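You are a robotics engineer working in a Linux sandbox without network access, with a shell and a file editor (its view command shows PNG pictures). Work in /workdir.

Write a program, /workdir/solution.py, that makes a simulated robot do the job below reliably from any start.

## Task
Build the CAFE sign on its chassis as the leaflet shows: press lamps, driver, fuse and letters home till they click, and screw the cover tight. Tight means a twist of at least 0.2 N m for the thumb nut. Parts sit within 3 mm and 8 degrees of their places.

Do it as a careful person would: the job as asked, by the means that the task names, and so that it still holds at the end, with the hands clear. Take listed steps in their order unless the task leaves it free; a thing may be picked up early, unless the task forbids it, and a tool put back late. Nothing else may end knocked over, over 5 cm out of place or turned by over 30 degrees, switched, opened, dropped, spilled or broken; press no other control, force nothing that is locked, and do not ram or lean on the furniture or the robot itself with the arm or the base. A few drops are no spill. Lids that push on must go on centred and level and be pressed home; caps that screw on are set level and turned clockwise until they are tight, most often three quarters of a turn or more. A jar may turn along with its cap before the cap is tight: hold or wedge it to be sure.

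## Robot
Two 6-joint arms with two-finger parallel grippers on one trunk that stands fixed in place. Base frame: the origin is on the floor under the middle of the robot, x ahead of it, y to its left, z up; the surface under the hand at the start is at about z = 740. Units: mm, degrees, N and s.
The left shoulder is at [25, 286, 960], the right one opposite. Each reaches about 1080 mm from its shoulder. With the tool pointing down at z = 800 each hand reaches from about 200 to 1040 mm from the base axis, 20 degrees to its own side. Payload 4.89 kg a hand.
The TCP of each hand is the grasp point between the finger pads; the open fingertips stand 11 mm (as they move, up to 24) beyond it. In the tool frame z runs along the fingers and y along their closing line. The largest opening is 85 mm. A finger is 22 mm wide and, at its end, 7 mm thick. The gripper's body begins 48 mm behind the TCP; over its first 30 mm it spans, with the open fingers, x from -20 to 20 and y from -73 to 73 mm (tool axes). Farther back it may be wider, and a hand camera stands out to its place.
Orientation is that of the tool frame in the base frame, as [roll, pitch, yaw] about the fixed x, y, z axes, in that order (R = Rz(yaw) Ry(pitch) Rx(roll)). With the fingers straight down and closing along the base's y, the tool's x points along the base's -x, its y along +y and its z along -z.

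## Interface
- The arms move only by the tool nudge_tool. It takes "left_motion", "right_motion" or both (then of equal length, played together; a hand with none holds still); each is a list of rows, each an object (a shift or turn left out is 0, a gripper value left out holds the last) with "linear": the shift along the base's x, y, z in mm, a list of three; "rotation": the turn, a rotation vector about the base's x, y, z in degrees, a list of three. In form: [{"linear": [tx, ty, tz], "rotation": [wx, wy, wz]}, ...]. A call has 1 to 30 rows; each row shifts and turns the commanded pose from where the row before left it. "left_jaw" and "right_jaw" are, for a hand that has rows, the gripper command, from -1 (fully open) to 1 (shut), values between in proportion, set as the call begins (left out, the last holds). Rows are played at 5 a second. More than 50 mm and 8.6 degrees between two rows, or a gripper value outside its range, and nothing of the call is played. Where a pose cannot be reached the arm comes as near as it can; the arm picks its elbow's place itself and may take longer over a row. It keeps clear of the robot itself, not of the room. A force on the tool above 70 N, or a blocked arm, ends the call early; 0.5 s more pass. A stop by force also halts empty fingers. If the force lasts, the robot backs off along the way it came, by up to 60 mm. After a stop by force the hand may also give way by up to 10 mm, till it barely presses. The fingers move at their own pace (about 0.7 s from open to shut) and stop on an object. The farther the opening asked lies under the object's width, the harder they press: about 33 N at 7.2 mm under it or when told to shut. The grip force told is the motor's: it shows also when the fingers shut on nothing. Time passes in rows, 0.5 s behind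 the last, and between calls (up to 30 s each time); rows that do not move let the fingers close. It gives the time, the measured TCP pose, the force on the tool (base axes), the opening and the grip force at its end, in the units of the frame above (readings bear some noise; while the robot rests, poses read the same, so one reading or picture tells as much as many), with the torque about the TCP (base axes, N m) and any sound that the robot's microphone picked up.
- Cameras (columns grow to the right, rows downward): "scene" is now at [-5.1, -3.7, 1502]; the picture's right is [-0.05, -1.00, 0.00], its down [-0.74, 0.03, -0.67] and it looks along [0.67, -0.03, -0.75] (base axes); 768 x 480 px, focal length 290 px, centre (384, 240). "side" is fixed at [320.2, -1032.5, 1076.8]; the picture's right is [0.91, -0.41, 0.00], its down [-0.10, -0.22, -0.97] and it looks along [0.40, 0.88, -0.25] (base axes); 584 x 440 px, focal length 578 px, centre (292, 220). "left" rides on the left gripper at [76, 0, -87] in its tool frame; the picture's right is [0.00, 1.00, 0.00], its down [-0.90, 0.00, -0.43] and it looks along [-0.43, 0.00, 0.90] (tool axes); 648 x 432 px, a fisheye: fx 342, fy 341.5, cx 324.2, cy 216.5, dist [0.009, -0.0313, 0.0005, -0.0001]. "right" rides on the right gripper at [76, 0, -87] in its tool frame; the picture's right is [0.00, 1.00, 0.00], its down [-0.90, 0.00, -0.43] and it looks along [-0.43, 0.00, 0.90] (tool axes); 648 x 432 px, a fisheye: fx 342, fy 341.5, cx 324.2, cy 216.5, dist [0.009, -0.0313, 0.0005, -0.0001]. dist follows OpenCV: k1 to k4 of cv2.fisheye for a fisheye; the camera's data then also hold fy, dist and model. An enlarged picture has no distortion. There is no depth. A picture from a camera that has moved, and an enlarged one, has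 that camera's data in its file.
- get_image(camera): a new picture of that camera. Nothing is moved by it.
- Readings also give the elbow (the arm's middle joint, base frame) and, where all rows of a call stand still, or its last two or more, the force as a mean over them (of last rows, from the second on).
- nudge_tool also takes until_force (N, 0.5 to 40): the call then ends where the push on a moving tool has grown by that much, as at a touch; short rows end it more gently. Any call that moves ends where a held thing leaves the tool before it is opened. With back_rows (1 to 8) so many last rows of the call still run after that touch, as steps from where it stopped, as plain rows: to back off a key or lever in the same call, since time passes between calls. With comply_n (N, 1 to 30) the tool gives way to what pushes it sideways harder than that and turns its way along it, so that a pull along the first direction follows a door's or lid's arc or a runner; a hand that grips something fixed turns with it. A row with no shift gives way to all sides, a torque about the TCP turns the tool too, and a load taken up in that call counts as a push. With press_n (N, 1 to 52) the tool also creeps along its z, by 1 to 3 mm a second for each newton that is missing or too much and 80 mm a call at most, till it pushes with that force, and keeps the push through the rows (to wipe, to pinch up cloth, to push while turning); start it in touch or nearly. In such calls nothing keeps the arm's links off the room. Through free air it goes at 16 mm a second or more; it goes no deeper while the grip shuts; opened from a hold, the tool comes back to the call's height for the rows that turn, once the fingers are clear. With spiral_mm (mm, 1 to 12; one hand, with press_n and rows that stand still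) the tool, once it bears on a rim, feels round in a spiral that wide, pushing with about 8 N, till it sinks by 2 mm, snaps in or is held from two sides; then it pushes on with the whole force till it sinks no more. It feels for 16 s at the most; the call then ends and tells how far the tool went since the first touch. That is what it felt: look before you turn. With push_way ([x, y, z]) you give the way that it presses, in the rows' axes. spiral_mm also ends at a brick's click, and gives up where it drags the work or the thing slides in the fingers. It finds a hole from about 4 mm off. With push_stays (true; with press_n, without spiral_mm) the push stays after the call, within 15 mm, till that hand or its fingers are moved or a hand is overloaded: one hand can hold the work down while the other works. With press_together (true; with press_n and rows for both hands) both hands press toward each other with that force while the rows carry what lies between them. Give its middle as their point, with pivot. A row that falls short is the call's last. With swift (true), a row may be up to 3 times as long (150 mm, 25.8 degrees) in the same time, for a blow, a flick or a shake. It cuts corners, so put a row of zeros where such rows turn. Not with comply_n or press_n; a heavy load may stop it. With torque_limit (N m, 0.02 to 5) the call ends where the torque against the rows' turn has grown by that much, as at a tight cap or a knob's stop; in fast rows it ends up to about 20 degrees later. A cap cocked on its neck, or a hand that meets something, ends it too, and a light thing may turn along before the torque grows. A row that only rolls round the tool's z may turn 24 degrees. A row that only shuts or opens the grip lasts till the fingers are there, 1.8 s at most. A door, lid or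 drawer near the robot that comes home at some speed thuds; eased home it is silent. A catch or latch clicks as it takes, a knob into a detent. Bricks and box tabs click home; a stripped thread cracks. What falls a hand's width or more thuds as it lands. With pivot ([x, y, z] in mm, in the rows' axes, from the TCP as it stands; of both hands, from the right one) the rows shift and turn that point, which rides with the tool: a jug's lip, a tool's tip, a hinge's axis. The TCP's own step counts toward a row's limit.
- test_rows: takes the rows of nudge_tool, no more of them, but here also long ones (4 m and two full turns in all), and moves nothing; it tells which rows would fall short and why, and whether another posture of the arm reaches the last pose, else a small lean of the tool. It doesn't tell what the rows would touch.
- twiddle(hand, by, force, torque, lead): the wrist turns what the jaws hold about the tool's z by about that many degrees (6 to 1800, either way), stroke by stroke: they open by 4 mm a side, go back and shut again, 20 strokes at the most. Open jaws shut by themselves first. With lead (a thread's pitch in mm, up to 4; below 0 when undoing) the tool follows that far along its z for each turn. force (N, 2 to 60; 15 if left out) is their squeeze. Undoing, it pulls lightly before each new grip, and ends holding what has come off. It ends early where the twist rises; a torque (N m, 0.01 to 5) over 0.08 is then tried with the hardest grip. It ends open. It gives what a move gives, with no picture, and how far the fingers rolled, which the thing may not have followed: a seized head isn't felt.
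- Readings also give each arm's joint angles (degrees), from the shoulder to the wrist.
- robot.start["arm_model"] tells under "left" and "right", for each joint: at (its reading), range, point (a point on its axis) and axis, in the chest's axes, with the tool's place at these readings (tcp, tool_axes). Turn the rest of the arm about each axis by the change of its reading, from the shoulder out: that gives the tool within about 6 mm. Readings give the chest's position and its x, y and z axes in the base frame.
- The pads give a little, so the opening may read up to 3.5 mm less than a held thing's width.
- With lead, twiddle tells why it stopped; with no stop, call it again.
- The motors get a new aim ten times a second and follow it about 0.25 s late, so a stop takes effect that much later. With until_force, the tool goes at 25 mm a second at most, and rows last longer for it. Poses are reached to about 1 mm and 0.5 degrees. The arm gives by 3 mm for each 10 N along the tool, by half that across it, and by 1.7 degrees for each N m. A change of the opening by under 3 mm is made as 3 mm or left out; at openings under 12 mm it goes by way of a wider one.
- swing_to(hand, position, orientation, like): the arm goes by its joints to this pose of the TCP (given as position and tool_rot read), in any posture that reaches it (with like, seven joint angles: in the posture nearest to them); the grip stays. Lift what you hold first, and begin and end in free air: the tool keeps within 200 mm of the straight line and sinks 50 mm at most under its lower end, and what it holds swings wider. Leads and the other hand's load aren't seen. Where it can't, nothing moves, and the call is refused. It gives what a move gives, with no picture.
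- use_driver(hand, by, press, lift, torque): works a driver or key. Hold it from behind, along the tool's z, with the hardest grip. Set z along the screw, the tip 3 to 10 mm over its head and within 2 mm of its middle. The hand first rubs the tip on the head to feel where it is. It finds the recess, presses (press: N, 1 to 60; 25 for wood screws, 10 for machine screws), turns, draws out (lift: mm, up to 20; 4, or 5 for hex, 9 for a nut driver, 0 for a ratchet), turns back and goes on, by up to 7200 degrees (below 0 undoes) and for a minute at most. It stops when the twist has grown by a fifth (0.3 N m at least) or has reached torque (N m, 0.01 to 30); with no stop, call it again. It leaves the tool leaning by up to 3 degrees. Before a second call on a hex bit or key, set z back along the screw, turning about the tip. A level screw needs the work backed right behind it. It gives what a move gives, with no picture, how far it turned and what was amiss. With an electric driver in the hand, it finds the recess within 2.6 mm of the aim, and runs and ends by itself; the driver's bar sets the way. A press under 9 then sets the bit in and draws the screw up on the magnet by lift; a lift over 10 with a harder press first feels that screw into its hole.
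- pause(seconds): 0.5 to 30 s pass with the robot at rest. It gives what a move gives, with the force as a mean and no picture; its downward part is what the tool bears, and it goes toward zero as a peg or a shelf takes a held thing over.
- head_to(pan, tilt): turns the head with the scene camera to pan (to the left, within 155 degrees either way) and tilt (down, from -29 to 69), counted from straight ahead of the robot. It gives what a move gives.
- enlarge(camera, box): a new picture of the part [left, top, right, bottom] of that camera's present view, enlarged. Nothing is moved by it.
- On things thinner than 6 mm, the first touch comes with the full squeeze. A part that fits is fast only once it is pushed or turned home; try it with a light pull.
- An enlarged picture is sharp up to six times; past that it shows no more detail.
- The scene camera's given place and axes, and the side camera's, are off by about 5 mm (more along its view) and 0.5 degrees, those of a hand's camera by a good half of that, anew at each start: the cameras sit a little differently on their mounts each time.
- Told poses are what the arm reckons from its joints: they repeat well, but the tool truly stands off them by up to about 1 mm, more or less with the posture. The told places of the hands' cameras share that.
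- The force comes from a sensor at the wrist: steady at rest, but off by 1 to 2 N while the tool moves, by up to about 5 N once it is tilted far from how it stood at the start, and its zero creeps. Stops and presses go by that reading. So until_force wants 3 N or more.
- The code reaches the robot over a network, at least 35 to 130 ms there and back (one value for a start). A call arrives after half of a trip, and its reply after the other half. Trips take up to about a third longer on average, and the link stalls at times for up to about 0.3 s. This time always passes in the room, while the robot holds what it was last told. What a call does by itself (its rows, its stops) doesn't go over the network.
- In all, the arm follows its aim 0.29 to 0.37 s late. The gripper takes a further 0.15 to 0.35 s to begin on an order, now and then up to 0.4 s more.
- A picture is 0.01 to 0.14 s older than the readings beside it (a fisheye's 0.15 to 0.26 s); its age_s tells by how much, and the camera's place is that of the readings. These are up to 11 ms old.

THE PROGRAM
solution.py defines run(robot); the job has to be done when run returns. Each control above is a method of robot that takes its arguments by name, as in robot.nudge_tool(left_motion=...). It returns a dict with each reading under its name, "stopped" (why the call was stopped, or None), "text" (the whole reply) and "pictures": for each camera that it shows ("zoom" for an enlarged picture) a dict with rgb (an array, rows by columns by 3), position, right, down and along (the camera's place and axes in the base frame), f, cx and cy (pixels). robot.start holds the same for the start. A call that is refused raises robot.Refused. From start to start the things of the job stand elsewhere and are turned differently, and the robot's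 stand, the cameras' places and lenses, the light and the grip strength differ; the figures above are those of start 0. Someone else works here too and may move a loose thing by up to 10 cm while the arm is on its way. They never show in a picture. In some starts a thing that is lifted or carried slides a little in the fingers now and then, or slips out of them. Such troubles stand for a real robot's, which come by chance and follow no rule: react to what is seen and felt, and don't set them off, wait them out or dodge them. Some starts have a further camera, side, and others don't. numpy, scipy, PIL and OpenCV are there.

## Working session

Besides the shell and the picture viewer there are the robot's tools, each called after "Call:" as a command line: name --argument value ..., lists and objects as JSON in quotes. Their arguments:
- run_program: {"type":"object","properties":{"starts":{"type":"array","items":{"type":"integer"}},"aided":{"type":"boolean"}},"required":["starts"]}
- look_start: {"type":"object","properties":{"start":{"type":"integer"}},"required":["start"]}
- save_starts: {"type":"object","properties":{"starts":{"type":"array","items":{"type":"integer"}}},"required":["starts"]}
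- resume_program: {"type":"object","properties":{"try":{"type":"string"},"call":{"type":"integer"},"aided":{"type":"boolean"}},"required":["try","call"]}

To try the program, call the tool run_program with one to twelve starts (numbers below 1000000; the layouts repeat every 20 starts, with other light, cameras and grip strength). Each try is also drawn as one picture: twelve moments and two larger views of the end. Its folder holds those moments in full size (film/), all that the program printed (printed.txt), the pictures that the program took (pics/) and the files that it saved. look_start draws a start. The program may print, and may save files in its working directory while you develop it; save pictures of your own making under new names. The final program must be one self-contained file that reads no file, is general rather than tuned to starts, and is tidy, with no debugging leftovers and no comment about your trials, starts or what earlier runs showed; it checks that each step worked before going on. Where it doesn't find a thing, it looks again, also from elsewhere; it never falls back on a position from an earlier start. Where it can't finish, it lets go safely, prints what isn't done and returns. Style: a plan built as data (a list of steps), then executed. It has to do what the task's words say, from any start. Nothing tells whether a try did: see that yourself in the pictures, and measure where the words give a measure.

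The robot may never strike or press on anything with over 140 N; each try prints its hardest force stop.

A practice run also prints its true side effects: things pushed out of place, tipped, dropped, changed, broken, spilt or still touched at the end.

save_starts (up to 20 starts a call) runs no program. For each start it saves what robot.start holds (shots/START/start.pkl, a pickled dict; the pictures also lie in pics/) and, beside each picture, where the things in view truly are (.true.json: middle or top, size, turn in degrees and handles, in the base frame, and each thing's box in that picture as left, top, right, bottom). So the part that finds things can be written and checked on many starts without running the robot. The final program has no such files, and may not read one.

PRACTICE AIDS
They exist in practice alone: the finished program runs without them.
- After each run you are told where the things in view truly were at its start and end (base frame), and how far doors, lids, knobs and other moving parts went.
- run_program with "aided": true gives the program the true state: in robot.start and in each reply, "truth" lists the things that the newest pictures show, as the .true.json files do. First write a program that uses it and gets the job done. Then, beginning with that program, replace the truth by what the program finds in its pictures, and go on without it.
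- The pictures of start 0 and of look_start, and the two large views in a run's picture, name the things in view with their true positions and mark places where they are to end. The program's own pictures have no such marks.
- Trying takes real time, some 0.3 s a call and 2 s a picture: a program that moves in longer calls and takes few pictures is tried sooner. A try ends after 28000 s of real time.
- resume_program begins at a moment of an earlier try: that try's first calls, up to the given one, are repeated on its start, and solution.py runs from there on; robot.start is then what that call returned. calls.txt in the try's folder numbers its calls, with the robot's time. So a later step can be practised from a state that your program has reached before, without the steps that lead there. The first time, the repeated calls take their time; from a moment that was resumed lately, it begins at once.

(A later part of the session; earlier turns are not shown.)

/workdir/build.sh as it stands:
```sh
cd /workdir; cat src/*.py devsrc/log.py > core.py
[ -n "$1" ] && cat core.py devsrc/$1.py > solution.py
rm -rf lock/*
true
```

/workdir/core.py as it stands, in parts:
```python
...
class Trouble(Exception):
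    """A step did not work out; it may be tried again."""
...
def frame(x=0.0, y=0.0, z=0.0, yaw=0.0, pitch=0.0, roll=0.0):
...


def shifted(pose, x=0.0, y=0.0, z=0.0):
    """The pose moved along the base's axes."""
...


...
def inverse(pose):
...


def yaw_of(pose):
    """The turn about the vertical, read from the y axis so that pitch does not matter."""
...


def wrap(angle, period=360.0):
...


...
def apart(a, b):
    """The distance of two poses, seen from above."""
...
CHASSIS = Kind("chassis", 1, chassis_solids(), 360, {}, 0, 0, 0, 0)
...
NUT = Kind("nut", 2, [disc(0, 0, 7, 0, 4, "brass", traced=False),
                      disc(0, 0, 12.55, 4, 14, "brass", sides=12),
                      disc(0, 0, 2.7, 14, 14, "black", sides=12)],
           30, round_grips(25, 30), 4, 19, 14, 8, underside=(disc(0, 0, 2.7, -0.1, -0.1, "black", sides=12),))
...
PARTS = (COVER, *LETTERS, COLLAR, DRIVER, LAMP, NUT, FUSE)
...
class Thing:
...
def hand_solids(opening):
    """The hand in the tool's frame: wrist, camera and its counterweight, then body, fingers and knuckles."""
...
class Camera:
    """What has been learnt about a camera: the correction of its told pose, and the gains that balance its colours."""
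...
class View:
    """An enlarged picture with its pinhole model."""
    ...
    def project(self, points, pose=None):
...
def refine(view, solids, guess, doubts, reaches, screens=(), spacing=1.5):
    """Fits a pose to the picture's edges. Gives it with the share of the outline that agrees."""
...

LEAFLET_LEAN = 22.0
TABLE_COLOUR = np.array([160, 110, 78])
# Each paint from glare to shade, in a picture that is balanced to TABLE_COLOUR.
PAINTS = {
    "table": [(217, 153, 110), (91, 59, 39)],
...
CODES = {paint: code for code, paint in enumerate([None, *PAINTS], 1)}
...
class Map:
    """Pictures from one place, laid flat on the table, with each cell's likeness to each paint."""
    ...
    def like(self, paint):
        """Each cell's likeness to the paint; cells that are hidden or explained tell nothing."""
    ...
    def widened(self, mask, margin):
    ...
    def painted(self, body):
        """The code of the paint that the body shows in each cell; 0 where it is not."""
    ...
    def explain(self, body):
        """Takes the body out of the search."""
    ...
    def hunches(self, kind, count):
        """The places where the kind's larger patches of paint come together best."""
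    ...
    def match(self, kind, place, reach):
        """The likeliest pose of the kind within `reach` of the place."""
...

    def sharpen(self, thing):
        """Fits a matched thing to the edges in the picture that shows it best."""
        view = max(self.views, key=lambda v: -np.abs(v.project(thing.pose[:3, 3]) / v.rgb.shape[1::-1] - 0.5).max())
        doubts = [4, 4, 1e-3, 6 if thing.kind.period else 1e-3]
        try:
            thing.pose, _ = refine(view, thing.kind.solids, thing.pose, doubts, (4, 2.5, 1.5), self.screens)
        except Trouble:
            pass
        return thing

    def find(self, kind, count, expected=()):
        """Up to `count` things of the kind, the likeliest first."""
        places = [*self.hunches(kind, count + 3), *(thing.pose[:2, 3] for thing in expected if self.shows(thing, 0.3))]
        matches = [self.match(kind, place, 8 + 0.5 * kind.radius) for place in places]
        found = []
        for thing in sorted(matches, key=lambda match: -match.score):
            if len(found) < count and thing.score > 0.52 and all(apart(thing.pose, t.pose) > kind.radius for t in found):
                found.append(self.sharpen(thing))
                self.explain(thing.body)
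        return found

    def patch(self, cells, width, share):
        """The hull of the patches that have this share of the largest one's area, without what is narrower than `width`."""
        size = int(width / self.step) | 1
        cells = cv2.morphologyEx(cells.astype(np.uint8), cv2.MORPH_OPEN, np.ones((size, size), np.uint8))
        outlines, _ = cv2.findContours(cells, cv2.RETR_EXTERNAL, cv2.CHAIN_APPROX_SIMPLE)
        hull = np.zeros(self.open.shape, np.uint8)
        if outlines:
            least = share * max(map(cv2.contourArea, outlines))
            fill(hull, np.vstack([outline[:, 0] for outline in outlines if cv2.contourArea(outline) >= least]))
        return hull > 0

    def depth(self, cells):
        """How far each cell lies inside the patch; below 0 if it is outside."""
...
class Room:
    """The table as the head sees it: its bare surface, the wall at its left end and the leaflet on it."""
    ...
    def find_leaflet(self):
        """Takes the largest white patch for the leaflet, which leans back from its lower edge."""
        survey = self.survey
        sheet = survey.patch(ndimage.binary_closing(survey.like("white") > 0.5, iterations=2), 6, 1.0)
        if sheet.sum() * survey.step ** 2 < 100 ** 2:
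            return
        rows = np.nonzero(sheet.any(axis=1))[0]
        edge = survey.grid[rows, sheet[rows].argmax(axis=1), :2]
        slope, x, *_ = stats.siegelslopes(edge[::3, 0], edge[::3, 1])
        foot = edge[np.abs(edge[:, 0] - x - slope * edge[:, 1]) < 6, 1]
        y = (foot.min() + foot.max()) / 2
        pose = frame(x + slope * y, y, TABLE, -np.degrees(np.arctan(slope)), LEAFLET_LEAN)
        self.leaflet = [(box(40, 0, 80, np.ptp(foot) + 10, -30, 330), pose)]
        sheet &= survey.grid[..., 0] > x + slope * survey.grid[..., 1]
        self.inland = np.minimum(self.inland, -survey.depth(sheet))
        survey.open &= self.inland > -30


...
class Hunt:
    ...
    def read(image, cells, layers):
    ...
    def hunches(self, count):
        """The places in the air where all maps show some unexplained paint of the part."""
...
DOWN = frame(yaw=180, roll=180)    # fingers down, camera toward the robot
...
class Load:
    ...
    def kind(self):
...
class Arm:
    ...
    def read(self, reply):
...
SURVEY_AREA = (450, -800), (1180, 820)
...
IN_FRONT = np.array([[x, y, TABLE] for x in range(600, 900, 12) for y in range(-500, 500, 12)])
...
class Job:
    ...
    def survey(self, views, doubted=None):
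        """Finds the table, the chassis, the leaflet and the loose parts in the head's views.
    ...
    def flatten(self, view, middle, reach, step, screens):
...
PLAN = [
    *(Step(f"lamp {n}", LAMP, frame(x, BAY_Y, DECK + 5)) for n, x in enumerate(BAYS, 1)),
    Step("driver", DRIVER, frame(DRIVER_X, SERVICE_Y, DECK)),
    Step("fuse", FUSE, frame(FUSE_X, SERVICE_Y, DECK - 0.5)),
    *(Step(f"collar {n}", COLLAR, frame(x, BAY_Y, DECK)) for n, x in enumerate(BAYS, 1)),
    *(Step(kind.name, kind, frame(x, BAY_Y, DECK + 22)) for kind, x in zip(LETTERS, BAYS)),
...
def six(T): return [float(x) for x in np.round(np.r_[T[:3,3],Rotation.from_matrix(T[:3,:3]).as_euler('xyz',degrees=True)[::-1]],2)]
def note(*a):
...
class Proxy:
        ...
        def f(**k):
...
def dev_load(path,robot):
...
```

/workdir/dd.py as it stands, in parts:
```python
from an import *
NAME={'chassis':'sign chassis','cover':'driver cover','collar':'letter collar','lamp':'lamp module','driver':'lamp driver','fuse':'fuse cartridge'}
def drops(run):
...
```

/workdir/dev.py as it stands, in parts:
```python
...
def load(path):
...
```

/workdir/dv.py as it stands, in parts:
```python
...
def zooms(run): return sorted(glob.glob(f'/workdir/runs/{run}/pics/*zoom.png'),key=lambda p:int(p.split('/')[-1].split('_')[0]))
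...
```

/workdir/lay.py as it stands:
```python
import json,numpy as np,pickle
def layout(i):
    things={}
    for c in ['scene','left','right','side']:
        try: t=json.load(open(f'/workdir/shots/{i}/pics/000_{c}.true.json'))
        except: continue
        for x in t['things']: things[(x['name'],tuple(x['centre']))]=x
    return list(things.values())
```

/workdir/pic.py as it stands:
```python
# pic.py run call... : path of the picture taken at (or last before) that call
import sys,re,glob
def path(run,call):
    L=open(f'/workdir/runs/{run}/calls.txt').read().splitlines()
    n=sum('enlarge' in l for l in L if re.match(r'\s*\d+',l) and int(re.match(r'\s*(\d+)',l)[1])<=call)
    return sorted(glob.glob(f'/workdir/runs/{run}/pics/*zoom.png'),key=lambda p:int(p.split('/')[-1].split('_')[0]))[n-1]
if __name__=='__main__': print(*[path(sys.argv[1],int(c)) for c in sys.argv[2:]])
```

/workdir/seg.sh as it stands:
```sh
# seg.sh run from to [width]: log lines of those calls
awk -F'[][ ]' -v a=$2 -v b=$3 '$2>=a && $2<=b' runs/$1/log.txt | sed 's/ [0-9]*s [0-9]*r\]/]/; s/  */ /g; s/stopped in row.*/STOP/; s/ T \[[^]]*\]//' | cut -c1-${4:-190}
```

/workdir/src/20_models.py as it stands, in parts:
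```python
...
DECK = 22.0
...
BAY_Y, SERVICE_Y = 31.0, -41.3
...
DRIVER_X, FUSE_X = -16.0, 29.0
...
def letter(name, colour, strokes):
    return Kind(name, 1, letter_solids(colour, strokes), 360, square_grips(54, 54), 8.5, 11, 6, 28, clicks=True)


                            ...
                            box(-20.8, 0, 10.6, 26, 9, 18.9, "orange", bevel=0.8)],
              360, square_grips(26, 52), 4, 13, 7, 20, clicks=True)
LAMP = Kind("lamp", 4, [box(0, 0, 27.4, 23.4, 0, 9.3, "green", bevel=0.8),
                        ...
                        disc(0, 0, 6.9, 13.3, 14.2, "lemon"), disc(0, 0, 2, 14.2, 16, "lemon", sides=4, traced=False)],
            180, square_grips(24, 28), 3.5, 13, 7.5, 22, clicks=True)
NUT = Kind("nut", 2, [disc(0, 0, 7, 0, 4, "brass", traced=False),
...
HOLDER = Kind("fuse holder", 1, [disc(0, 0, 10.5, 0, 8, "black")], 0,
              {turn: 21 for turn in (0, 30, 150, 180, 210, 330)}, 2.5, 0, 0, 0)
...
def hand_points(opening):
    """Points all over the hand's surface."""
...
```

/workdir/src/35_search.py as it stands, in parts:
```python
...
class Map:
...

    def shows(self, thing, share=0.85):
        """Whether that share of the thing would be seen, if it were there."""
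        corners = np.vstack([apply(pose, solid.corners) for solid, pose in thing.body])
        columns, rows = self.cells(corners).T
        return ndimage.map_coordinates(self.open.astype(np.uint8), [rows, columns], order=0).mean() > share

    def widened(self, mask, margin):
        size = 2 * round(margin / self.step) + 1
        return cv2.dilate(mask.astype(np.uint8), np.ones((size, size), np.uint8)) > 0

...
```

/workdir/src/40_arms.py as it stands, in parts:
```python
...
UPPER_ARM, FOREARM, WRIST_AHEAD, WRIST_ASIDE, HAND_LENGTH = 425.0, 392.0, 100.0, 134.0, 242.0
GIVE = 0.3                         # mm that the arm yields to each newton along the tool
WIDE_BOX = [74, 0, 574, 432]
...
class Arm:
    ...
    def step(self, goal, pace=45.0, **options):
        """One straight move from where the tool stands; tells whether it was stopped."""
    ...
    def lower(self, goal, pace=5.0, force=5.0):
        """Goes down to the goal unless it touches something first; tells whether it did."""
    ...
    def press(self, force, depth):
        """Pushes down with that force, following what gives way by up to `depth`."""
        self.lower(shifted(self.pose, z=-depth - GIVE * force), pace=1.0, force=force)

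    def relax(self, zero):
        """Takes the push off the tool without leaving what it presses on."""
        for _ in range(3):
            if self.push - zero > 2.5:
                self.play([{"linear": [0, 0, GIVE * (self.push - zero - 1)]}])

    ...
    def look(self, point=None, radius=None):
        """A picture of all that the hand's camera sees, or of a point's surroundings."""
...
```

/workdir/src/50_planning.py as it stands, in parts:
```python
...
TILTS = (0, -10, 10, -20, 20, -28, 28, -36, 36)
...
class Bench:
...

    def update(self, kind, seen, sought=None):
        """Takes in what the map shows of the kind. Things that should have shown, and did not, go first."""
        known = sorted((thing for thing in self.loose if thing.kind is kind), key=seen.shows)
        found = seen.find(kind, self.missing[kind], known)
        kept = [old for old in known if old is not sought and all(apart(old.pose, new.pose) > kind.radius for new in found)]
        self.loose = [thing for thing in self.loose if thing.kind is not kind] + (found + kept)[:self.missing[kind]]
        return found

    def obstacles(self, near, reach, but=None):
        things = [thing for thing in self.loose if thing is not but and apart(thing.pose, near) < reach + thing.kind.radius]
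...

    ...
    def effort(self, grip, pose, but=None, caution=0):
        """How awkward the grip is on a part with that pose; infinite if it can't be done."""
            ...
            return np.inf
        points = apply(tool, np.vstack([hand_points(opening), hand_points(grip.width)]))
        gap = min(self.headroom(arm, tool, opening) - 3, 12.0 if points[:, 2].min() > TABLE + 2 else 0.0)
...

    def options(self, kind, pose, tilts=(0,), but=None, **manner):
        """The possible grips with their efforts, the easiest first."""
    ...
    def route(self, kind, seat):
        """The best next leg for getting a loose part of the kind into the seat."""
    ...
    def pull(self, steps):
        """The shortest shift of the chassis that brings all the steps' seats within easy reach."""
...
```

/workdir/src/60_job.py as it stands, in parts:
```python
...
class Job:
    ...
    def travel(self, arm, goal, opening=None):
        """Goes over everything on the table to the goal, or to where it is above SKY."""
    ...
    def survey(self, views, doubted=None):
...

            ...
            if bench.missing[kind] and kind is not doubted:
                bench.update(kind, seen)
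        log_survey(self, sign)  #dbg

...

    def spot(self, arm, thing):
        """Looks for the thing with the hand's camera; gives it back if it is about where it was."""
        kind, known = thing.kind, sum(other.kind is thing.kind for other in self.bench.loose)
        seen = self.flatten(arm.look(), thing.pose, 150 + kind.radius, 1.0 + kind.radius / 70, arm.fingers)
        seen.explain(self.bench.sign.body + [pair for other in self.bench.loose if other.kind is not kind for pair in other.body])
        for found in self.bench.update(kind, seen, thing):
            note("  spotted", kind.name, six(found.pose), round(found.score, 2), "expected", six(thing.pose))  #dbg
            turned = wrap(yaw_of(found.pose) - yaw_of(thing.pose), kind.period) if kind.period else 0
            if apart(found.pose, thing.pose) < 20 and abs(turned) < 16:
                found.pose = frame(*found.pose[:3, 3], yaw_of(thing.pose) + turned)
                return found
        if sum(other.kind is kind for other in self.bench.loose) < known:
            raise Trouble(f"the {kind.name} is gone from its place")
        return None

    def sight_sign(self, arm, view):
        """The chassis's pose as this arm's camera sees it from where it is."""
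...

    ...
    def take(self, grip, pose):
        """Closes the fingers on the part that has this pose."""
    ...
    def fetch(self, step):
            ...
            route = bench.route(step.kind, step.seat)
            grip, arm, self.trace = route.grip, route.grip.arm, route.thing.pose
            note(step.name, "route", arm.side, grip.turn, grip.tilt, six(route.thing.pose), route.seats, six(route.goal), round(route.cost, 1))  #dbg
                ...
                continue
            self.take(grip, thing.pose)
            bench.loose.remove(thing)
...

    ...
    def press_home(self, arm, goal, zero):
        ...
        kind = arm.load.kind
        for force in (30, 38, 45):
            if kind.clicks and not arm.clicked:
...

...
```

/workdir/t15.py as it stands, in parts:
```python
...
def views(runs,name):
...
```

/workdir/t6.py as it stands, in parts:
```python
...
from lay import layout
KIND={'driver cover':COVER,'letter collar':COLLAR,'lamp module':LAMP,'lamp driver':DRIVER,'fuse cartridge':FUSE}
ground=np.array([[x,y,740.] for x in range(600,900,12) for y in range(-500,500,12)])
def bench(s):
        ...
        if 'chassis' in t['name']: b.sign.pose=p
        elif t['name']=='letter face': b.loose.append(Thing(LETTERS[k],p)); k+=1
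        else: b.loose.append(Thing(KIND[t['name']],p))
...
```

View /workdir/v/a.png

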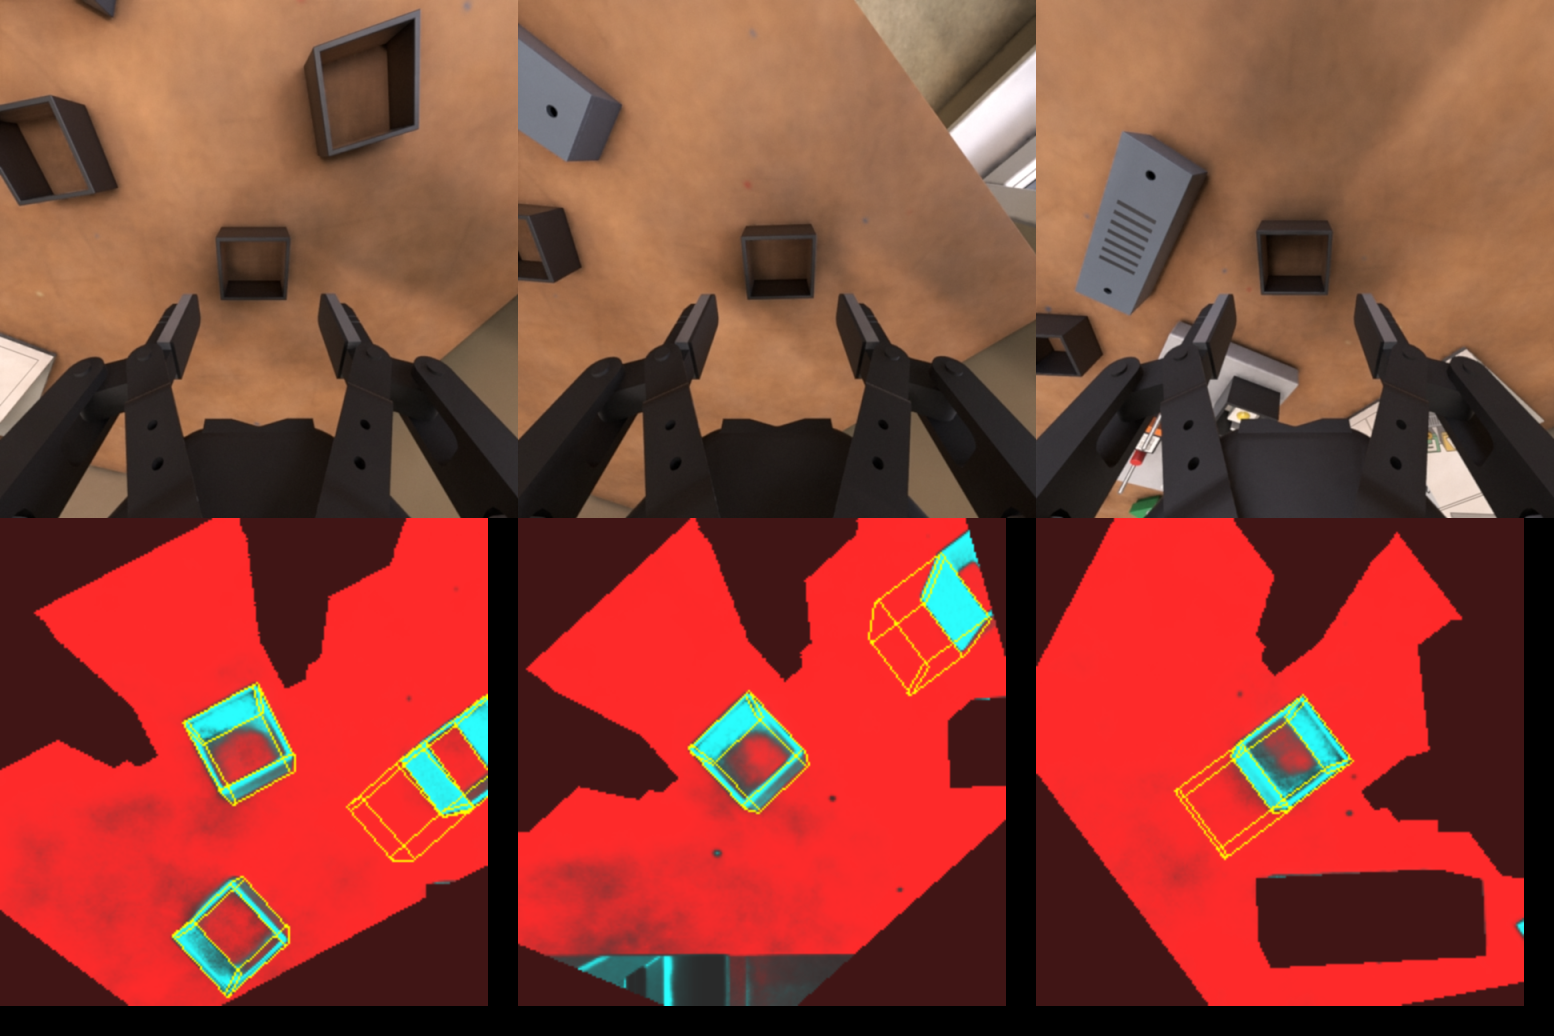

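```bash
cd /workdir; cat > t32.py <<'E'
# replay of spots: own-paint share and edge agreement of true finds and of the best phantom
from dv import *
import re,sys
from pic import path
KN={k.name:k for k in PARTS}
def own_share(m,t):
    lab=m.painted(t.body); 
    return [round(float(m.like(p)[lab==CODES[p]].mean()),2) for p in sorted(t.kind.paints)]
def agree(m,t):
    try: return refine(m.views[0],t.kind.solids,t.pose,[4,4,1e-3,6 if t.kind.period else 1e-3],(4,2.5,1.5),m.screens)[1]
    except Trouble: return 0
res={}
for run in sys.argv[1:]:
    states=sorted(int(re.search(r'state_(\d+)',f)[1]) for f in glob.glob(f'runs/{run}/state_*'))
    if not states: continue
    L=open(f'runs/{run}/log.txt').read().splitlines(); seen_calls=set()
    for i,l in enumerate(L):
        g=re.match(r'\[(\d+) .*spotted (.*) \[(.*)\] [\d.]+ expected \[(.*)\]',l)
        if not g or int(g[1]) in seen_calls or int(g[1])<states[0]: continue
        call=int(g[1]); seen_calls.add(call); kind=KN[g[2]]; pose=frame(*eval(g[3])[:4]); exp=frame(*eval(g[4])[:4])
        if apart(pose,exp)>15: continue
        mv=next(x for x in L[i::-1] if '      . ' in x); side=mv.split('      . ')[1].split()[0]; w=float(re.search(r' w ([\d.]+)',mv)[1])
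        job=dev_load(f'runs/{run}/state_{max(s for s in states if s<call)}.gz',None); b=job.bench; arm=job.arms[side=='r']
        v=View(load(path(run,call)),arm.camera); tool=v.told@inverse(arm.camera_seat)
        m=job.flatten(v,exp,150+kind.radius,1+kind.radius/70,[(s,tool) for s in hand_solids(round(w))[3:]])
        m.explain(b.sign.body+[p for o in b.loose if o.kind is not kind or apart(o.pose,pose)>30 for p in o.body])
        t=m.match(kind,exp[:2,3],8+.5*kind.radius); a=(round(t.score,2),min(own_share(m,t)),round(agree(m,t),2))
        m.explain(Thing(kind,shifted(pose,4,4)).body)
        p=max((m.match(kind,h,8+.5*kind.radius) for h in m.hunches(kind,4)),key=lambda t:t.score)
        res.setdefault(kind.name[:6],[]).append((*a,p.score,min(own_share(m,p)),agree(m,p)))
for k,r in res.items():
    r=np.nan_to_num(np.array(r)); print(k,len(r),'true min',r[:,:3].min(0).round(2),'med',np.median(r[:,:3],0).round(2),'phantom max',r[:,3:].max(0).round(2),'med',np.median(r[:,3:],0).round(2))
E
(python3 -W ignore t32.py 018_start501 018_start510 018_start513 > /tmp/a.txt &  python3 -W ignore t32.py 018_start514 018_start515 > /tmp/b.txt; wait); cat /tmp/a.txt /tmp/b.txt
```

```text
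lamp 9 true min [0.72 0.13 0.62] med [0.74 0.22 0.7 ] phantom max [0.35 0.1  0.66] med [0.32 0.07 0.11]
driver 3 true min [0.75 0.42 0.68] med [0.75 0.52 0.71] phantom max [0.39 0.05 0.1 ] med [0.35 0.03 0.09]
fuse 3 true min [0.75 0.62 0.86] med [0.82 0.7  1.  ] phantom max [0.51 0.1  0.  ] med [0.47 0.01 0.  ]
collar 9 true min [0.57 0.59 0.64] med [0.68 0.67 0.75] phantom max [0.48 0.9  0.12] med [0.39 0.07 0.01]
letter 15 true min [0.58 0.54 0.99] med [0.8  0.75 1.  ] phantom max [0.44 0.1  0.06] med [0.29 0.03 0.  ]
cover 4 true min [0.83 0.7  0.77] med [0.84 0.8  0.8 ] phantom max [0.51 0.47 0.15] med [0.3  0.14 0.04]
nut 7 true min [0.73 0.   0.81] med [0.74 0.   0.86] phantom max [0.24 0.1  0.  ] med [0.18 0.1  0.  ]
lamp 8 true min [0.67 0.13 0.6 ] med [0.73 0.26 0.72] phantom max [0.44 0.1  0.7 ] med [0.34 0.01 0.12]
driver 2 true min [0.78 0.47 0.62] med [0.78 0.52 0.66] phantom max [0.34 0.1  0.09] med [0.25 0.06 0.05]
fuse 2 true min [0.83 0.69 0.93] med [0.84 0.71 0.97] phantom max [0.49 0.02 0.  ] med [0.47 0.02 0.  ]
collar 10 true min [0.55 0.53 0.21] med [0.66 0.68 0.67] phantom max [0.52 0.82 0.23] med [0.44 0.14 0.07]
letter 12 true min [0.69 0.5  0.79] med [0.78 0.7  1.  ] phantom max [0.44 0.1  0.13] med [0.3  0.03 0.  ]
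cover 2 true min [0.86 0.79 0.85] med [0.86 0.82 0.86] phantom max [0.39 0.23 0.04] med [0.35 0.18 0.03]
nut 4 true min [0.69 0.   0.83] med [0.74 0.   0.84] phantom max [0.24 0.1  0.07] med [0.22 0.1  0.  ]
```

```bash
cd /workdir; python3 - <<'E'
import re
p='src/35_search.py'; s=open(p).read()
old=s[s.index('    def sharpen(self, thing):'):s.index('    def patch(self')]
new='''    def sharpen(self, thing):
        """The matched thing, fitted to the edges in the picture that shows it best; it scores less if few agree."""
        view = max(self.views, key=lambda v: -np.abs(v.project(thing.pose[:3, 3]) / v.rgb.shape[1::-1] - 0.5).max())
        doubts = [4, 4, 1e-3, 6 if thing.kind.period else 1e-3]
        try:
            pose, agreement = refine(view, thing.kind.solids, thing.pose, doubts, (4, 2.5, 1.5), self.screens)
        except Trouble:
            return thing
        AGREE.append((thing.kind.name, thing.score, agreement, pose))  #dbg
        return Thing(thing.kind, pose, thing.score * min(1.0, 0.6 + agreement))

    def find(self, kind, count, expected=()):
        """Up to `count` things of the kind, the likeliest first."""
        matches = [self.match(kind, place, 8 + 0.5 * kind.radius) for place in (*self.hunches(kind, count + 5), *expected)]
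        found = []
        for thing in sorted((self.sharpen(match) for match in matches if match.score > LIKELY), key=lambda t: -t.score):
            if len(found) < count and thing.score > LIKELY and all(apart(thing.pose, t.pose) > kind.radius for t in found):
                found.append(thing)
                self.explain(thing.body)
        return found

'''
s=s.replace(old,new)
s=s.replace('''LEAFLET_LEAN = 22.0
''','''LEAFLET_LEAN = 22.0
LIKELY = 0.52    # the score from which a match is believed
AGREE = []  #dbg
''')
old=s[s.index("        sheet &= survey.grid[..., 0] > x + slope"):]
new='''        behind = survey.grid[..., 0] - x - slope * survey.grid[..., 1]
        self.inland = np.minimum(self.inland, -survey.depth(sheet & (behind > 0)))
        survey.open &= ~(survey.widened(sheet, 6) & (behind > 30))


'''
s=s.replace(old,new)
open(p,'w').write(s)
E
sh build.sh; cat > t33.py <<'E'
# replay of the first head survey against the layouts
from dv import *
import core
NAME={'chassis':'sign chassis','cover':'driver cover','collar':'letter collar','lamp':'lamp module','driver':'lamp driver','fuse':'fuse cartridge'}
hands=[(s,frame(380,y,1150)@DOWN) for y in (380,-380) for s in hand_solids(85)]
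for run in sys.argv[1:]:
    s=int(run.split('start')[1])%20; L=layout(s); views=[View(load(z),Camera()) for z in zooms(run)[:3]]; t0=time.time()
    m=Map(views,*SURVEY_AREA,2.0,IN_FRONT,hands); AGREE.clear()
    c=Map(views,*SURVEY_AREA,5.0,IN_FRONT,hands).match(CHASSIS,np.array([780.,0]),400); c=m.sharpen(m.match(CHASSIS,c.pose[:2,3],30))
    room=Room(m); m.explain(c.body); room.find_leaflet(); out=[f'ch {AGREE[0][2]:.2f}']
    for k in PARTS:
        AGREE.clear(); F=m.find(k,k.count)
        q=[max(a[2] for a in AGREE if apart(a[3],f.pose)<3) for f in F]; other=[(round(a[1],2),round(float(a[2]),2)) for a in AGREE if all(apart(a[3],f.pose)>8 for f in F)]
        T=[x for x in L if x['name']==NAME.get(k.name,'letter face')]
        bad=[f for f in F if k is not NUT and min(np.hypot(*(x['centre'][:2]-f.pose[:2,3])) for x in T)>25]
        if len(F)<k.count or bad or other or min(q)<.6: out.append(f"{k.name[-6:]} {len(F)}/{k.count}{'BAD' if bad else ''} s{min([f.score for f in F],default=0):.2f} q{min(q,default=0):.2f} {other or ''}")
    print(run,round(time.time()-t0),'; '.join(out))
E
(python3 -W ignore t33.py $(ls runs | grep "^018\|^017\|^013") > /tmp/a.txt &  python3 -W ignore t33.py $(ls runs | grep "^014\|^016\|^015") > /tmp/b.txt; wait); cat /tmp/a.txt /tmp/b.txt
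```

```text
013_start101 6 ch 0.95
013_start102 4 ch 0.52; tter A 1/1BAD s0.72 q0.76 ; tter E 1/1BAD s0.75 q0.94 
013_start103 5 ch 0.94
013_start105 5 ch 0.43
017_start407 5 ch 0.82
017_start408 5 ch 0.73
017_start410 5 ch 0.90
017_start411 4 ch 0.83
018_start500 5 ch 0.60
018_start501 5 ch 0.68; tter C 1/1BAD s0.78 q0.97 
018_start506 5 ch 0.92
018_start509 5 ch 0.94
018_start510 5 ch 0.94
018_start513 6 ch 0.72
018_start514 5 ch 0.71; tter C 1/1 s0.78 q0.57 
018_start515 5 ch 0.74
014_start204 5 ch 0.93
014_start206 6 ch 0.58; cover 1/1BAD s0.85 q0.80 ; collar 4/4BAD s0.78 q0.81 ; lamp 4/4BAD s0.77 q0.76 
014_start207 4 ch 0.93
014_start208 5 ch 0.94
014_start209 5 ch 0.90
014_start210 6 ch 0.70
014_start211 6 ch 0.93
014_start212 4 ch 0.44; lamp 4/4BAD s0.69 q0.81 
015_start304 5 ch 0.77
015_start307 5 ch 0.53
015_start311 4 ch 0.90
015_start312 5 ch 0.95
016_start401 6 ch 0.32; cover 1/1BAD s0.86 q0.80 ; tter C 1/1BAD s0.77 q0.75 ; tter A 1/1BAD s0.79 q0.66 ; tter E 1/1BAD s0.75 q0.89 ; collar 4/4BAD s0.76 q0.63 ; driver 1/1BAD s0.81 q0.85 ; lamp 4/4BAD s0.74 q0.82 
016_start402 5 ch 0.92
016_start403 5 ch 0.93
016_start405 5 ch 0.90
```

```bash
cd /workdir; cat > t34.py <<'E'
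import re,glob,sys
import numpy as np
rows={}
for f in sorted(glob.glob('runs/01[48]*/log.txt')):
    L=open(f).read().splitlines(); name=''
    for i,l in enumerate(L):
        g=re.match(r'\[\d+ \d+s \d+r\] (.*) route',l)
        if g: name=g[1].split()[0]
        if 'touched at' in l and "force': " in L[i+1]:
            a=next(x for x in L[i::-1] if '      . ' in x); b=L[i+1]
            P=lambda x:eval(re.search(r'-> (\[.*?\])',x)[1]); F=lambda x:eval(re.search(r' F (\[.*?\])',x)[1]); d=eval(re.search(r'\d (\[.*?\])',b.split(' . ')[1])[1])
            nx=next((x for x in L[i:] if 'pushed to' in x),None)
            if not nx: continue
            stop='stopped' in b; moved=P(a)[2]-P(b)[2]
            give=(-d[2]-moved)/max(F(b)[2]-F(a)[2],1)
            rows.setdefault(name,[]).append((eval(l.split('touched at')[1])[2],eval(nx.split('pushed to')[1].split(']')[0]+']')[2],F(b)[2],np.nan if stop else give,'True' in nx,stop))
for k,r in rows.items():
    r=np.array(r,float); print(k,len(r),'clicked',int(r[:,4].sum()),'stopped',int(r[:,5].sum()))
    for j,n in enumerate(['touch','final','F','give']): print('   ',n,np.nanpercentile(r[:,j],[0,10,50,90,100]).round(2))
    if k in('letter','lamp','driver','fuse'): print('    unclicked',r[r[:,4]==0][:,:3].round(1).tolist())
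E
python3 -W ignore t34.py; sh seg.sh 018_start501 360 395 150 | grep -i "touch\|push\|press\|force': [23]"
```

```text
lamp 56 clicked 46 stopped 15
    touch [ 4.8   6.    7.04  9.14 10.75]
    final [-1.9  -0.67 -0.03  7.2  10.75]
    F [ 0.9   2.35 15.95 18.4  20.1 ]
    give [0.44 0.49 0.54 0.62 0.66]
    unclicked [[5.8, 5.8, 4.2], [6.0, 6.0, 4.3], [7.9, 7.2, 0.9], [8.3, 7.2, 1.1], [7.9, 7.6, 3.1], [10.8, 10.8, 3.3], [10.4, 10.4, 3.2], [10.3, 10.3, 3.2], [9.3, 9.3, 3.1], [5.4, 5.4, 4.2]]
driver 13 clicked 5 stopped 8
    touch [1.08 1.39 1.93 6.18 6.43]
    final [-0.02  0.16  1.28  6.11  6.34]
    F [-0.1   0.42  1.5  17.54 18.1 ]
    give [0.54 0.54 0.56 0.58 0.59]
    unclicked [[1.9, 1.4, 16.1], [1.8, 1.8, 17.3], [1.4, 1.3, 18.1], [2.0, 1.9, 17.6], [6.2, 6.1, 0.4], [6.0, 6.1, 0.6], [6.4, 6.3, 2.9], [5.5, 0.4, 15.8]]
fuse 12 clicked 11 stopped 2
    touch [ 7.01  7.47  8.65 10.49 10.74]
    final [-1.39 -1.04 -0.07  1.38 10.74]
    F [ 0.9   2.45 14.5  16.64 17.1 ]
    give [0.46 0.47 0.5  0.56 0.58]
    unclicked [[10.7, 10.7, 1.2]]
collar 40 clicked 0 stopped 32
    touch [-0.75 -0.24  0.39  3.55  4.43]
    final [-0.75 -0.34  0.28  0.67  2.01]
    F [0.3  0.7  1.35 7.73 8.5 ]
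    give [0.58 0.58 0.65 0.69 0.7 ]
letter 41 clicked 28 stopped 1
    touch [-0.45  0.83  1.41  3.62  5.66]
    final [-2.24 -0.94  0.09  0.85  1.68]
    F [ 0.9 17.1 19.9 22.3 23.7]
    give [0.45 0.49 0.54 0.64 0.72]
    unclicked [[1.0, 0.8, 17.8], [1.5, 1.4, 19.1], [0.9, 0.8, 18.6], [0.9, 0.7, 18.6], [1.4, 1.4, 19.9], [3.6, 0.9, 18.6], [-0.4, -0.5, 18.3], [1.0, 0.7, 17.9], [0.2, -0.1, 17.1], [0.8, 0.7, 18.1], [0.9, 0.8, 17.1], [3.8, -1.2, 14.1], [0.7, 0.6, 18.6]]
cover 11 clicked 0 stopped 8
    touch [-0.45 -0.37 -0.23  0.27  0.57]
    final [-0.65 -0.45 -0.23  0.19  0.47]
    F [ 1.1  1.3  1.8  7.4 10.3]
    give [0.72 0.74 0.8  0.83 0.84]
nut 24 clicked 0 stopped 24
    touch [ 3.91  4.46  5.36 13.42 14.49]
    final [ 3.86  4.38  5.02 10.73 13.74]
    F [-0.4   0.13  1.25  1.91  2.4 ]
    give [nan nan nan nan nan]
[380] . r 9 [0.4, -0.3, -13.1] {'force': 3.5} -> [780.7, -30.8, 813.9] [179.7, -0.2, -63.5] F [-0.3, 0.2, 0.5] w 54.0 STOP
[380] touched at [1.29, 0.18, -0.45, 0.18, -0.19, -0.1]
[381] . r 11 [0.0, 0.0, -10.4] {'force': 28} -> [780.9, -30.7, 813.6] [179.9, -0.2, -63.5] F [-4.4, -0.1, 18.3] w 54.0 
[384] pushed to [1.34, 0.13, -0.54, 0.18, -0.29, -0.2] False
[385] . r 12 [0.0, 0.0, -11.0] {'force': 30} -> [780.2, -30.6, 812.7] [179.8, -0.1, -63.5] F [-6.7, 0.9, 19.8] w 54.0 {'heard': 'snap'}
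[388] pressed 30 -1.65 True
```

```bash
cd /workdir; cp -r src src_bak7; python3 - <<'E'
def sub(p,a,b,n=1):
    s=open(p).read(); assert s.count(a)>=1,(p,a); open(p,'w').write(s.replace(a,b) if n==0 else s.replace(a,b,n))
def cut(p,a,b,new):
    s=open(p).read(); i=s.index(a); j=s.index(b,i); open(p,'w').write(s[:i]+new+s[j:])
sub('src/35_search.py','0.6 + agreement','0.5 + agreement')
sub('src/50_planning.py','hand_points(grip.width)]','hand_points(grip.width + 4)]')
cut('src/50_planning.py','    def update(self','    def obstacles(self','')
sub('src/60_job.py','bench.update(kind, seen)\n','bench.loose += seen.find(kind, bench.missing[kind])\n')
cut('src/60_job.py','    def spot(self','    def sight_sign(self','''    def spot(self, arm, thing):
        """Finds the thing anew with the hand's camera; tells whether it is about where it was."""
        kind, before = thing.kind, thing.pose
        seen = self.flatten(arm.look(), before, 150 + kind.radius, 1.0 + kind.radius / 70, arm.fingers)
        seen.explain([pair for other in (self.bench.sign, *self.bench.loose) if other is not thing for pair in other.body])
        found = seen.find(kind, 2, [before[:2, 3]])
        note("  spotted", kind.name, [(six(f.pose), round(f.score, 2)) for f in found], "expected", six(before))  #dbg
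        if not found:
            raise Trouble(f"the {kind.name} is gone from its place")
        pose = min((match.pose for match in found), key=lambda pose: apart(pose, before))
        turned = wrap(yaw_of(pose) - yaw_of(before), kind.period) if kind.period else 0
        thing.pose = frame(*pose[:3, 3], yaw_of(before) + turned)
        return apart(pose, before) < 20 and abs(turned) < 16

''')
cut('src/60_job.py','            grip, arm, self.trace = route.grip','            self.take(grip, thing.pose)','''            thing, grip, arm, self.trace = route.thing, route.grip, route.grip.arm, route.thing.pose
            note(step.name, "route", arm.side, grip.turn, grip.tilt, six(route.thing.pose), route.seats, six(route.goal), round(route.cost, 1))  #dbg
            self.travel(arm, thing.pose @ grip.hold, opening=grip.opening)
            if not self.spot(arm, thing) or bench.effort(grip, thing.pose, but=thing) == np.inf:
                continue
''')
cut('src/35_search.py','    def shows(self','    def widened(self','')
sub('src/40_arms.py','GIVE = 0.3                         # mm that the arm yields to each newton along the tool','LEAST_GIVE, MOST_GIVE = 0.45, 0.75    # mm that the arm yields to each newton along the tool')
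sub('src/40_arms.py','''        self.lower(shifted(self.pose, z=-depth - GIVE * force), pace=1.0, force=force)''','''        way = depth + MOST_GIVE * force
        self.lower(shifted(self.pose, z=-way), pace=max(1.0, way / 29), force=force)''')
sub('src/40_arms.py','[0, 0, GIVE *','[0, 0, LEAST_GIVE *')
sub('src/60_job.py','for force in (30, 38, 45):','for force in (30, 36):')
sub('src/20_models.py','8.5, 11, 6, 28, clicks','8.5, 11, 6, 25, clicks')
sub('src/20_models.py','4, 13, 7, 20, clicks','4, 13, 7, 22, clicks')
sub('src/20_models.py','3.5, 13, 7.5, 22, clicks','3.5, 13, 7.5, 20, clicks')
E
grep -n "GIVE\|shows(" src/*.py; sh build.sh
cat > t35.py <<'E'
from t6 import *
for s in range(20):
    b=bench(s); sh=b.pull(PLAN)
    if sh:
        o=b.options(HOLDER,b.sign.pose@frame(FUSE_X,SERVICE_Y,DECK),TILTS[:5],play=10)
        print(s,sh,six(b.sign.pose),[(round(e,1),g.arm.side,g.turn,g.tilt) for e,g in o[:3]])
E
python3 t35.py; (python3 t6.py 0 1 2 3 4 5 6 7 8 9 > /tmp/a.txt & python3 t6.py 10 11 12 13 14 15 16 17 18 19 > /tmp/b.txt; wait); cat /tmp/a.txt /tmp/b.txt | sed 's/wall.*\]\] //; s/lamp\([1-4]\)/l\1/g; s/llar/c/g; s/tter//g' | cut -c1-330
```

```text
src/40_arms.py:5:LEAST_GIVE, MOST_GIVE = 0.45, 0.75    # mm that the arm yields to each newton along the tool
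src/40_arms.py:169:        way = depth + MOST_GIVE * force
src/40_arms.py:176:                self.play([{"linear": [0, 0, LEAST_GIVE * (self.push - zero - 1)]}])
6 (-40, -24) [880.0, 15.0, 740.0, -82.0, 0.0, 0.0] [(np.float64(4.9), 'right', 150, 0), (np.float64(5.0), 'right', 30, 0), (np.float64(5.1), 'right', 180, 0)]
7 (-8, 16) [782.0, 71.0, 740.0, -52.0, 0.0, 0.0] [(np.float64(4.8), 'left', 30, 0), (np.float64(4.8), 'left', 0, 0), (np.float64(4.9), 'right', 30, 0)]
9 (-20, 8) [881.0, 128.0, 740.0, 77.0, 0.0, 0.0] [(np.float64(6.8), 'left', 330, -10), (np.float64(7.2), 'left', 330, 0), (np.float64(7.3), 'left', 210, 0)]
0 6 None l1:r(3) l2:l(3) l3:r(3) l4:l(5)r(3) driver:l(3) fuse:r(5) c1:r(1) c2:l(1) c3:l(3)r(1) c4:l(3)r(1) C:r(4) A:r(4) F:r(5) E:r(4) cover:l(3) nut:22 nut:22
1 9 None l1:r(3) l2:r(3) l3:l(3) l4:l(5)l(3) driver:r(4) fuse:r(6) c1:l(3)r(1) c2:l(3)r(1) c3:l(1) c4:l(2) C:r(4) A:r(4) F:r(4) E:r(4) cover:l(6)r(4) nut:11 nut:22
2 15 None l1:l(3) l2:r(3) l3:r(3) l4:r(3) driver:l(3) fuse:l(5) c1:l(1) c2:l(3) c3:l-10(6)r(1) c4:l-28(10)r(1) C:r-10(8)l(4) A:r(6) F:r(4) E:r(4) cover:l(3) nut:22 nut:22
3 8 None l1:l(3) l2:l(3) l3:r(4) l4:l(5)r(3) driver:l(3) fuse:r(5) c1:l(1) c2:l(1) c3:l(3)r(1) c4:l-20(8)r(1) C:r(6)l(4) A:l(5) F:r(4) E:r(5) cover:l(3) nut:22 nut:22
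4 9 None l1:l(3) l2:l(3) l3:l(3) l4:l(4) driver:l(3) fuse:l(5) c1:l(1) c2:l(1) c3:l(1) c4:l(0) C:r(6)l(4) A:l(5) F:r(5) E:l(4) cover:l(3) nut:22 nut:22
5 13 None l1:l(3) l2:r(3) l3:r(4) l4:r(5) driver:r(4) fuse:l(5) c1:l(1) c2:l(1) c3:l(1) c4:r(1) C:r(5) A:r(5) F:r(4) E:r-20(11)r(4) cover:l(4) nut:22 nut:22
6 17 (-40, -24) l1:l(3) l2:l(4) l3:r(10) l4:l(9)r(3) driver:r(4) fuse:r-10(10)l(5) c1:l(1) c2:l(2) c3:r(3) c4:l(3)r(1) C:r(6)l(4) A:l(6) F:r(6) E:r-20(11)r(4) cover:l(3) nut:22 nut:22
7 12 (-8, 16) l1:l(3) l2:l(3) l3:l(3) l4:r(6)l(4) driver:r(4) fuse:r(5) c1:l(0) c2:l(1) c3:l(1) c4:l(2) C:l(4) A:r(6) F:l(4) E:r(7)l(5) cover:l(3) nut:22 nut:22
8 3 None l1:r(3) l2:r(3) l3:r(3) l4:!!no hand can take the lamp driver:r(3) fuse:r(5) c1:l(1) c2:l(1) c3:l(2) c4:l-10(5)r(1) C:r(5) A:l(4) F:r(5) E:r(5) cover:r(3) nut:22 nut:22
9 8 (-20, 8) l1:r(3) l2:l(3) l3:l(3) l4:l(3) driver:l(5) fuse:r(8)l(6) c1:r(0) c2:l(1) c3:l(1) c4:l-20(8)l(1) C:r(4) A:l(4) F:l(4) E:l(4) cover:l(4) nut:11 nut:11
10 10 None l1:l(3) l2:l(3) l3:l(3) l4:l(3) driver:l(3) fuse:r(5) c1:l(1) c2:l(1) c3:l(1) c4:l(1) C:l(5) A:r(8) F:r(4) E:l-10(9)l(4) cover:l(3) nut:22 nut:22
11 7 None l1:l(3) l2:r(3) l3:l(3) l4:r(3) driver:l(4) fuse:r(5) c1:l(1) c2:l(1) c3:l(1) c4:l(1) C:r(6) A:l(4) F:r(4) E:r(6)l(4) cover:r(3) nut:22 nut:22
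12 12 None l1:l(3) l2:l(3) l3:l(3) l4:l-10(8)r(3) driver:r(3) fuse:r(5) c1:l(1) c2:l(1) c3:l(1) c4:l-10(5)r(1) C:r(5) A:r(4) F:r(4) E:r(5) cover:r(3) nut:22 nut:22
13 2 None l1:l(3) l2:l(3) l3:l(3) l4:l(3) driver:r(3) fuse:r(5) c1:l(0) c2:l(1) c3:l(1) c4:l(1) C:r(5) A:r(4) F:l(4) E:r(4) cover:l(3) nut:22 nut:22
14 8 None l1:l(3) l2:l(3) l3:r(3) l4:l-20(10)r(3) driver:r(4) fuse:r(5) c1:l(1) c2:l(1) c3:l(1) c4:l(2) C:r-20(11)l(4) A:l(6) F:r(5) E:r-20(11)r(4) cover:l(3) nut:22 nut:22
15 10 None l1:l(3) l2:r(3) l3:r(3) l4:r(3) driver:r(3) fuse:r(5) c1:l(1) c2:l(1) c3:l(3)r(1) c4:l(3)r(1) C:r(6)l(4) A:r(4) F:r(4) E:r(4) cover:l(3) nut:22 nut:22
16 7 None l1:l(3) l2:l(4) l3:l(5)r(3) l4:r(3) driver:l(4) fuse:l(5) c1:l(1) c2:l(1) c3:l(1) c4:l(1) C:r(4) A:r(4) F:r(4) E:r(4) cover:l(3) nut:22 nut:22
17 5 None l1:l(3) l2:r(3) l3:l(3) l4:r(3) driver:r(4) fuse:r(5) c1:l(1) c2:l(1) c3:l(1) c4:l-10(6)r(1) C:r(4) A:r(4) F:r(4) E:r(4) cover:l(3) nut:22 nut:22
18 7 None l1:r(3) l2:r(3) l3:r(5)l(3) l4:r-20(10)r(3) driver:r(4) fuse:r(5) c1:r(2) c2:l(3) c3:l(1) c4:l(2) C:r(6) A:r(7) F:l(4) E:r(5) cover:r(3) nut:11 nut:11
19 4 None l1:r(3) l2:l(3) l3:r(3) l4:r(3) driver:r(4) fuse:l(5) c1:r(0) c2:r(1) c3:r(1) c4:l(3)r(1) C:r(5) A:r(5) F:r(4) E:r(4) cover:l(3) nut:22 nut:22
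```

```bash
cd /workdir; sh build.sh full
```

```text
(no output)
```

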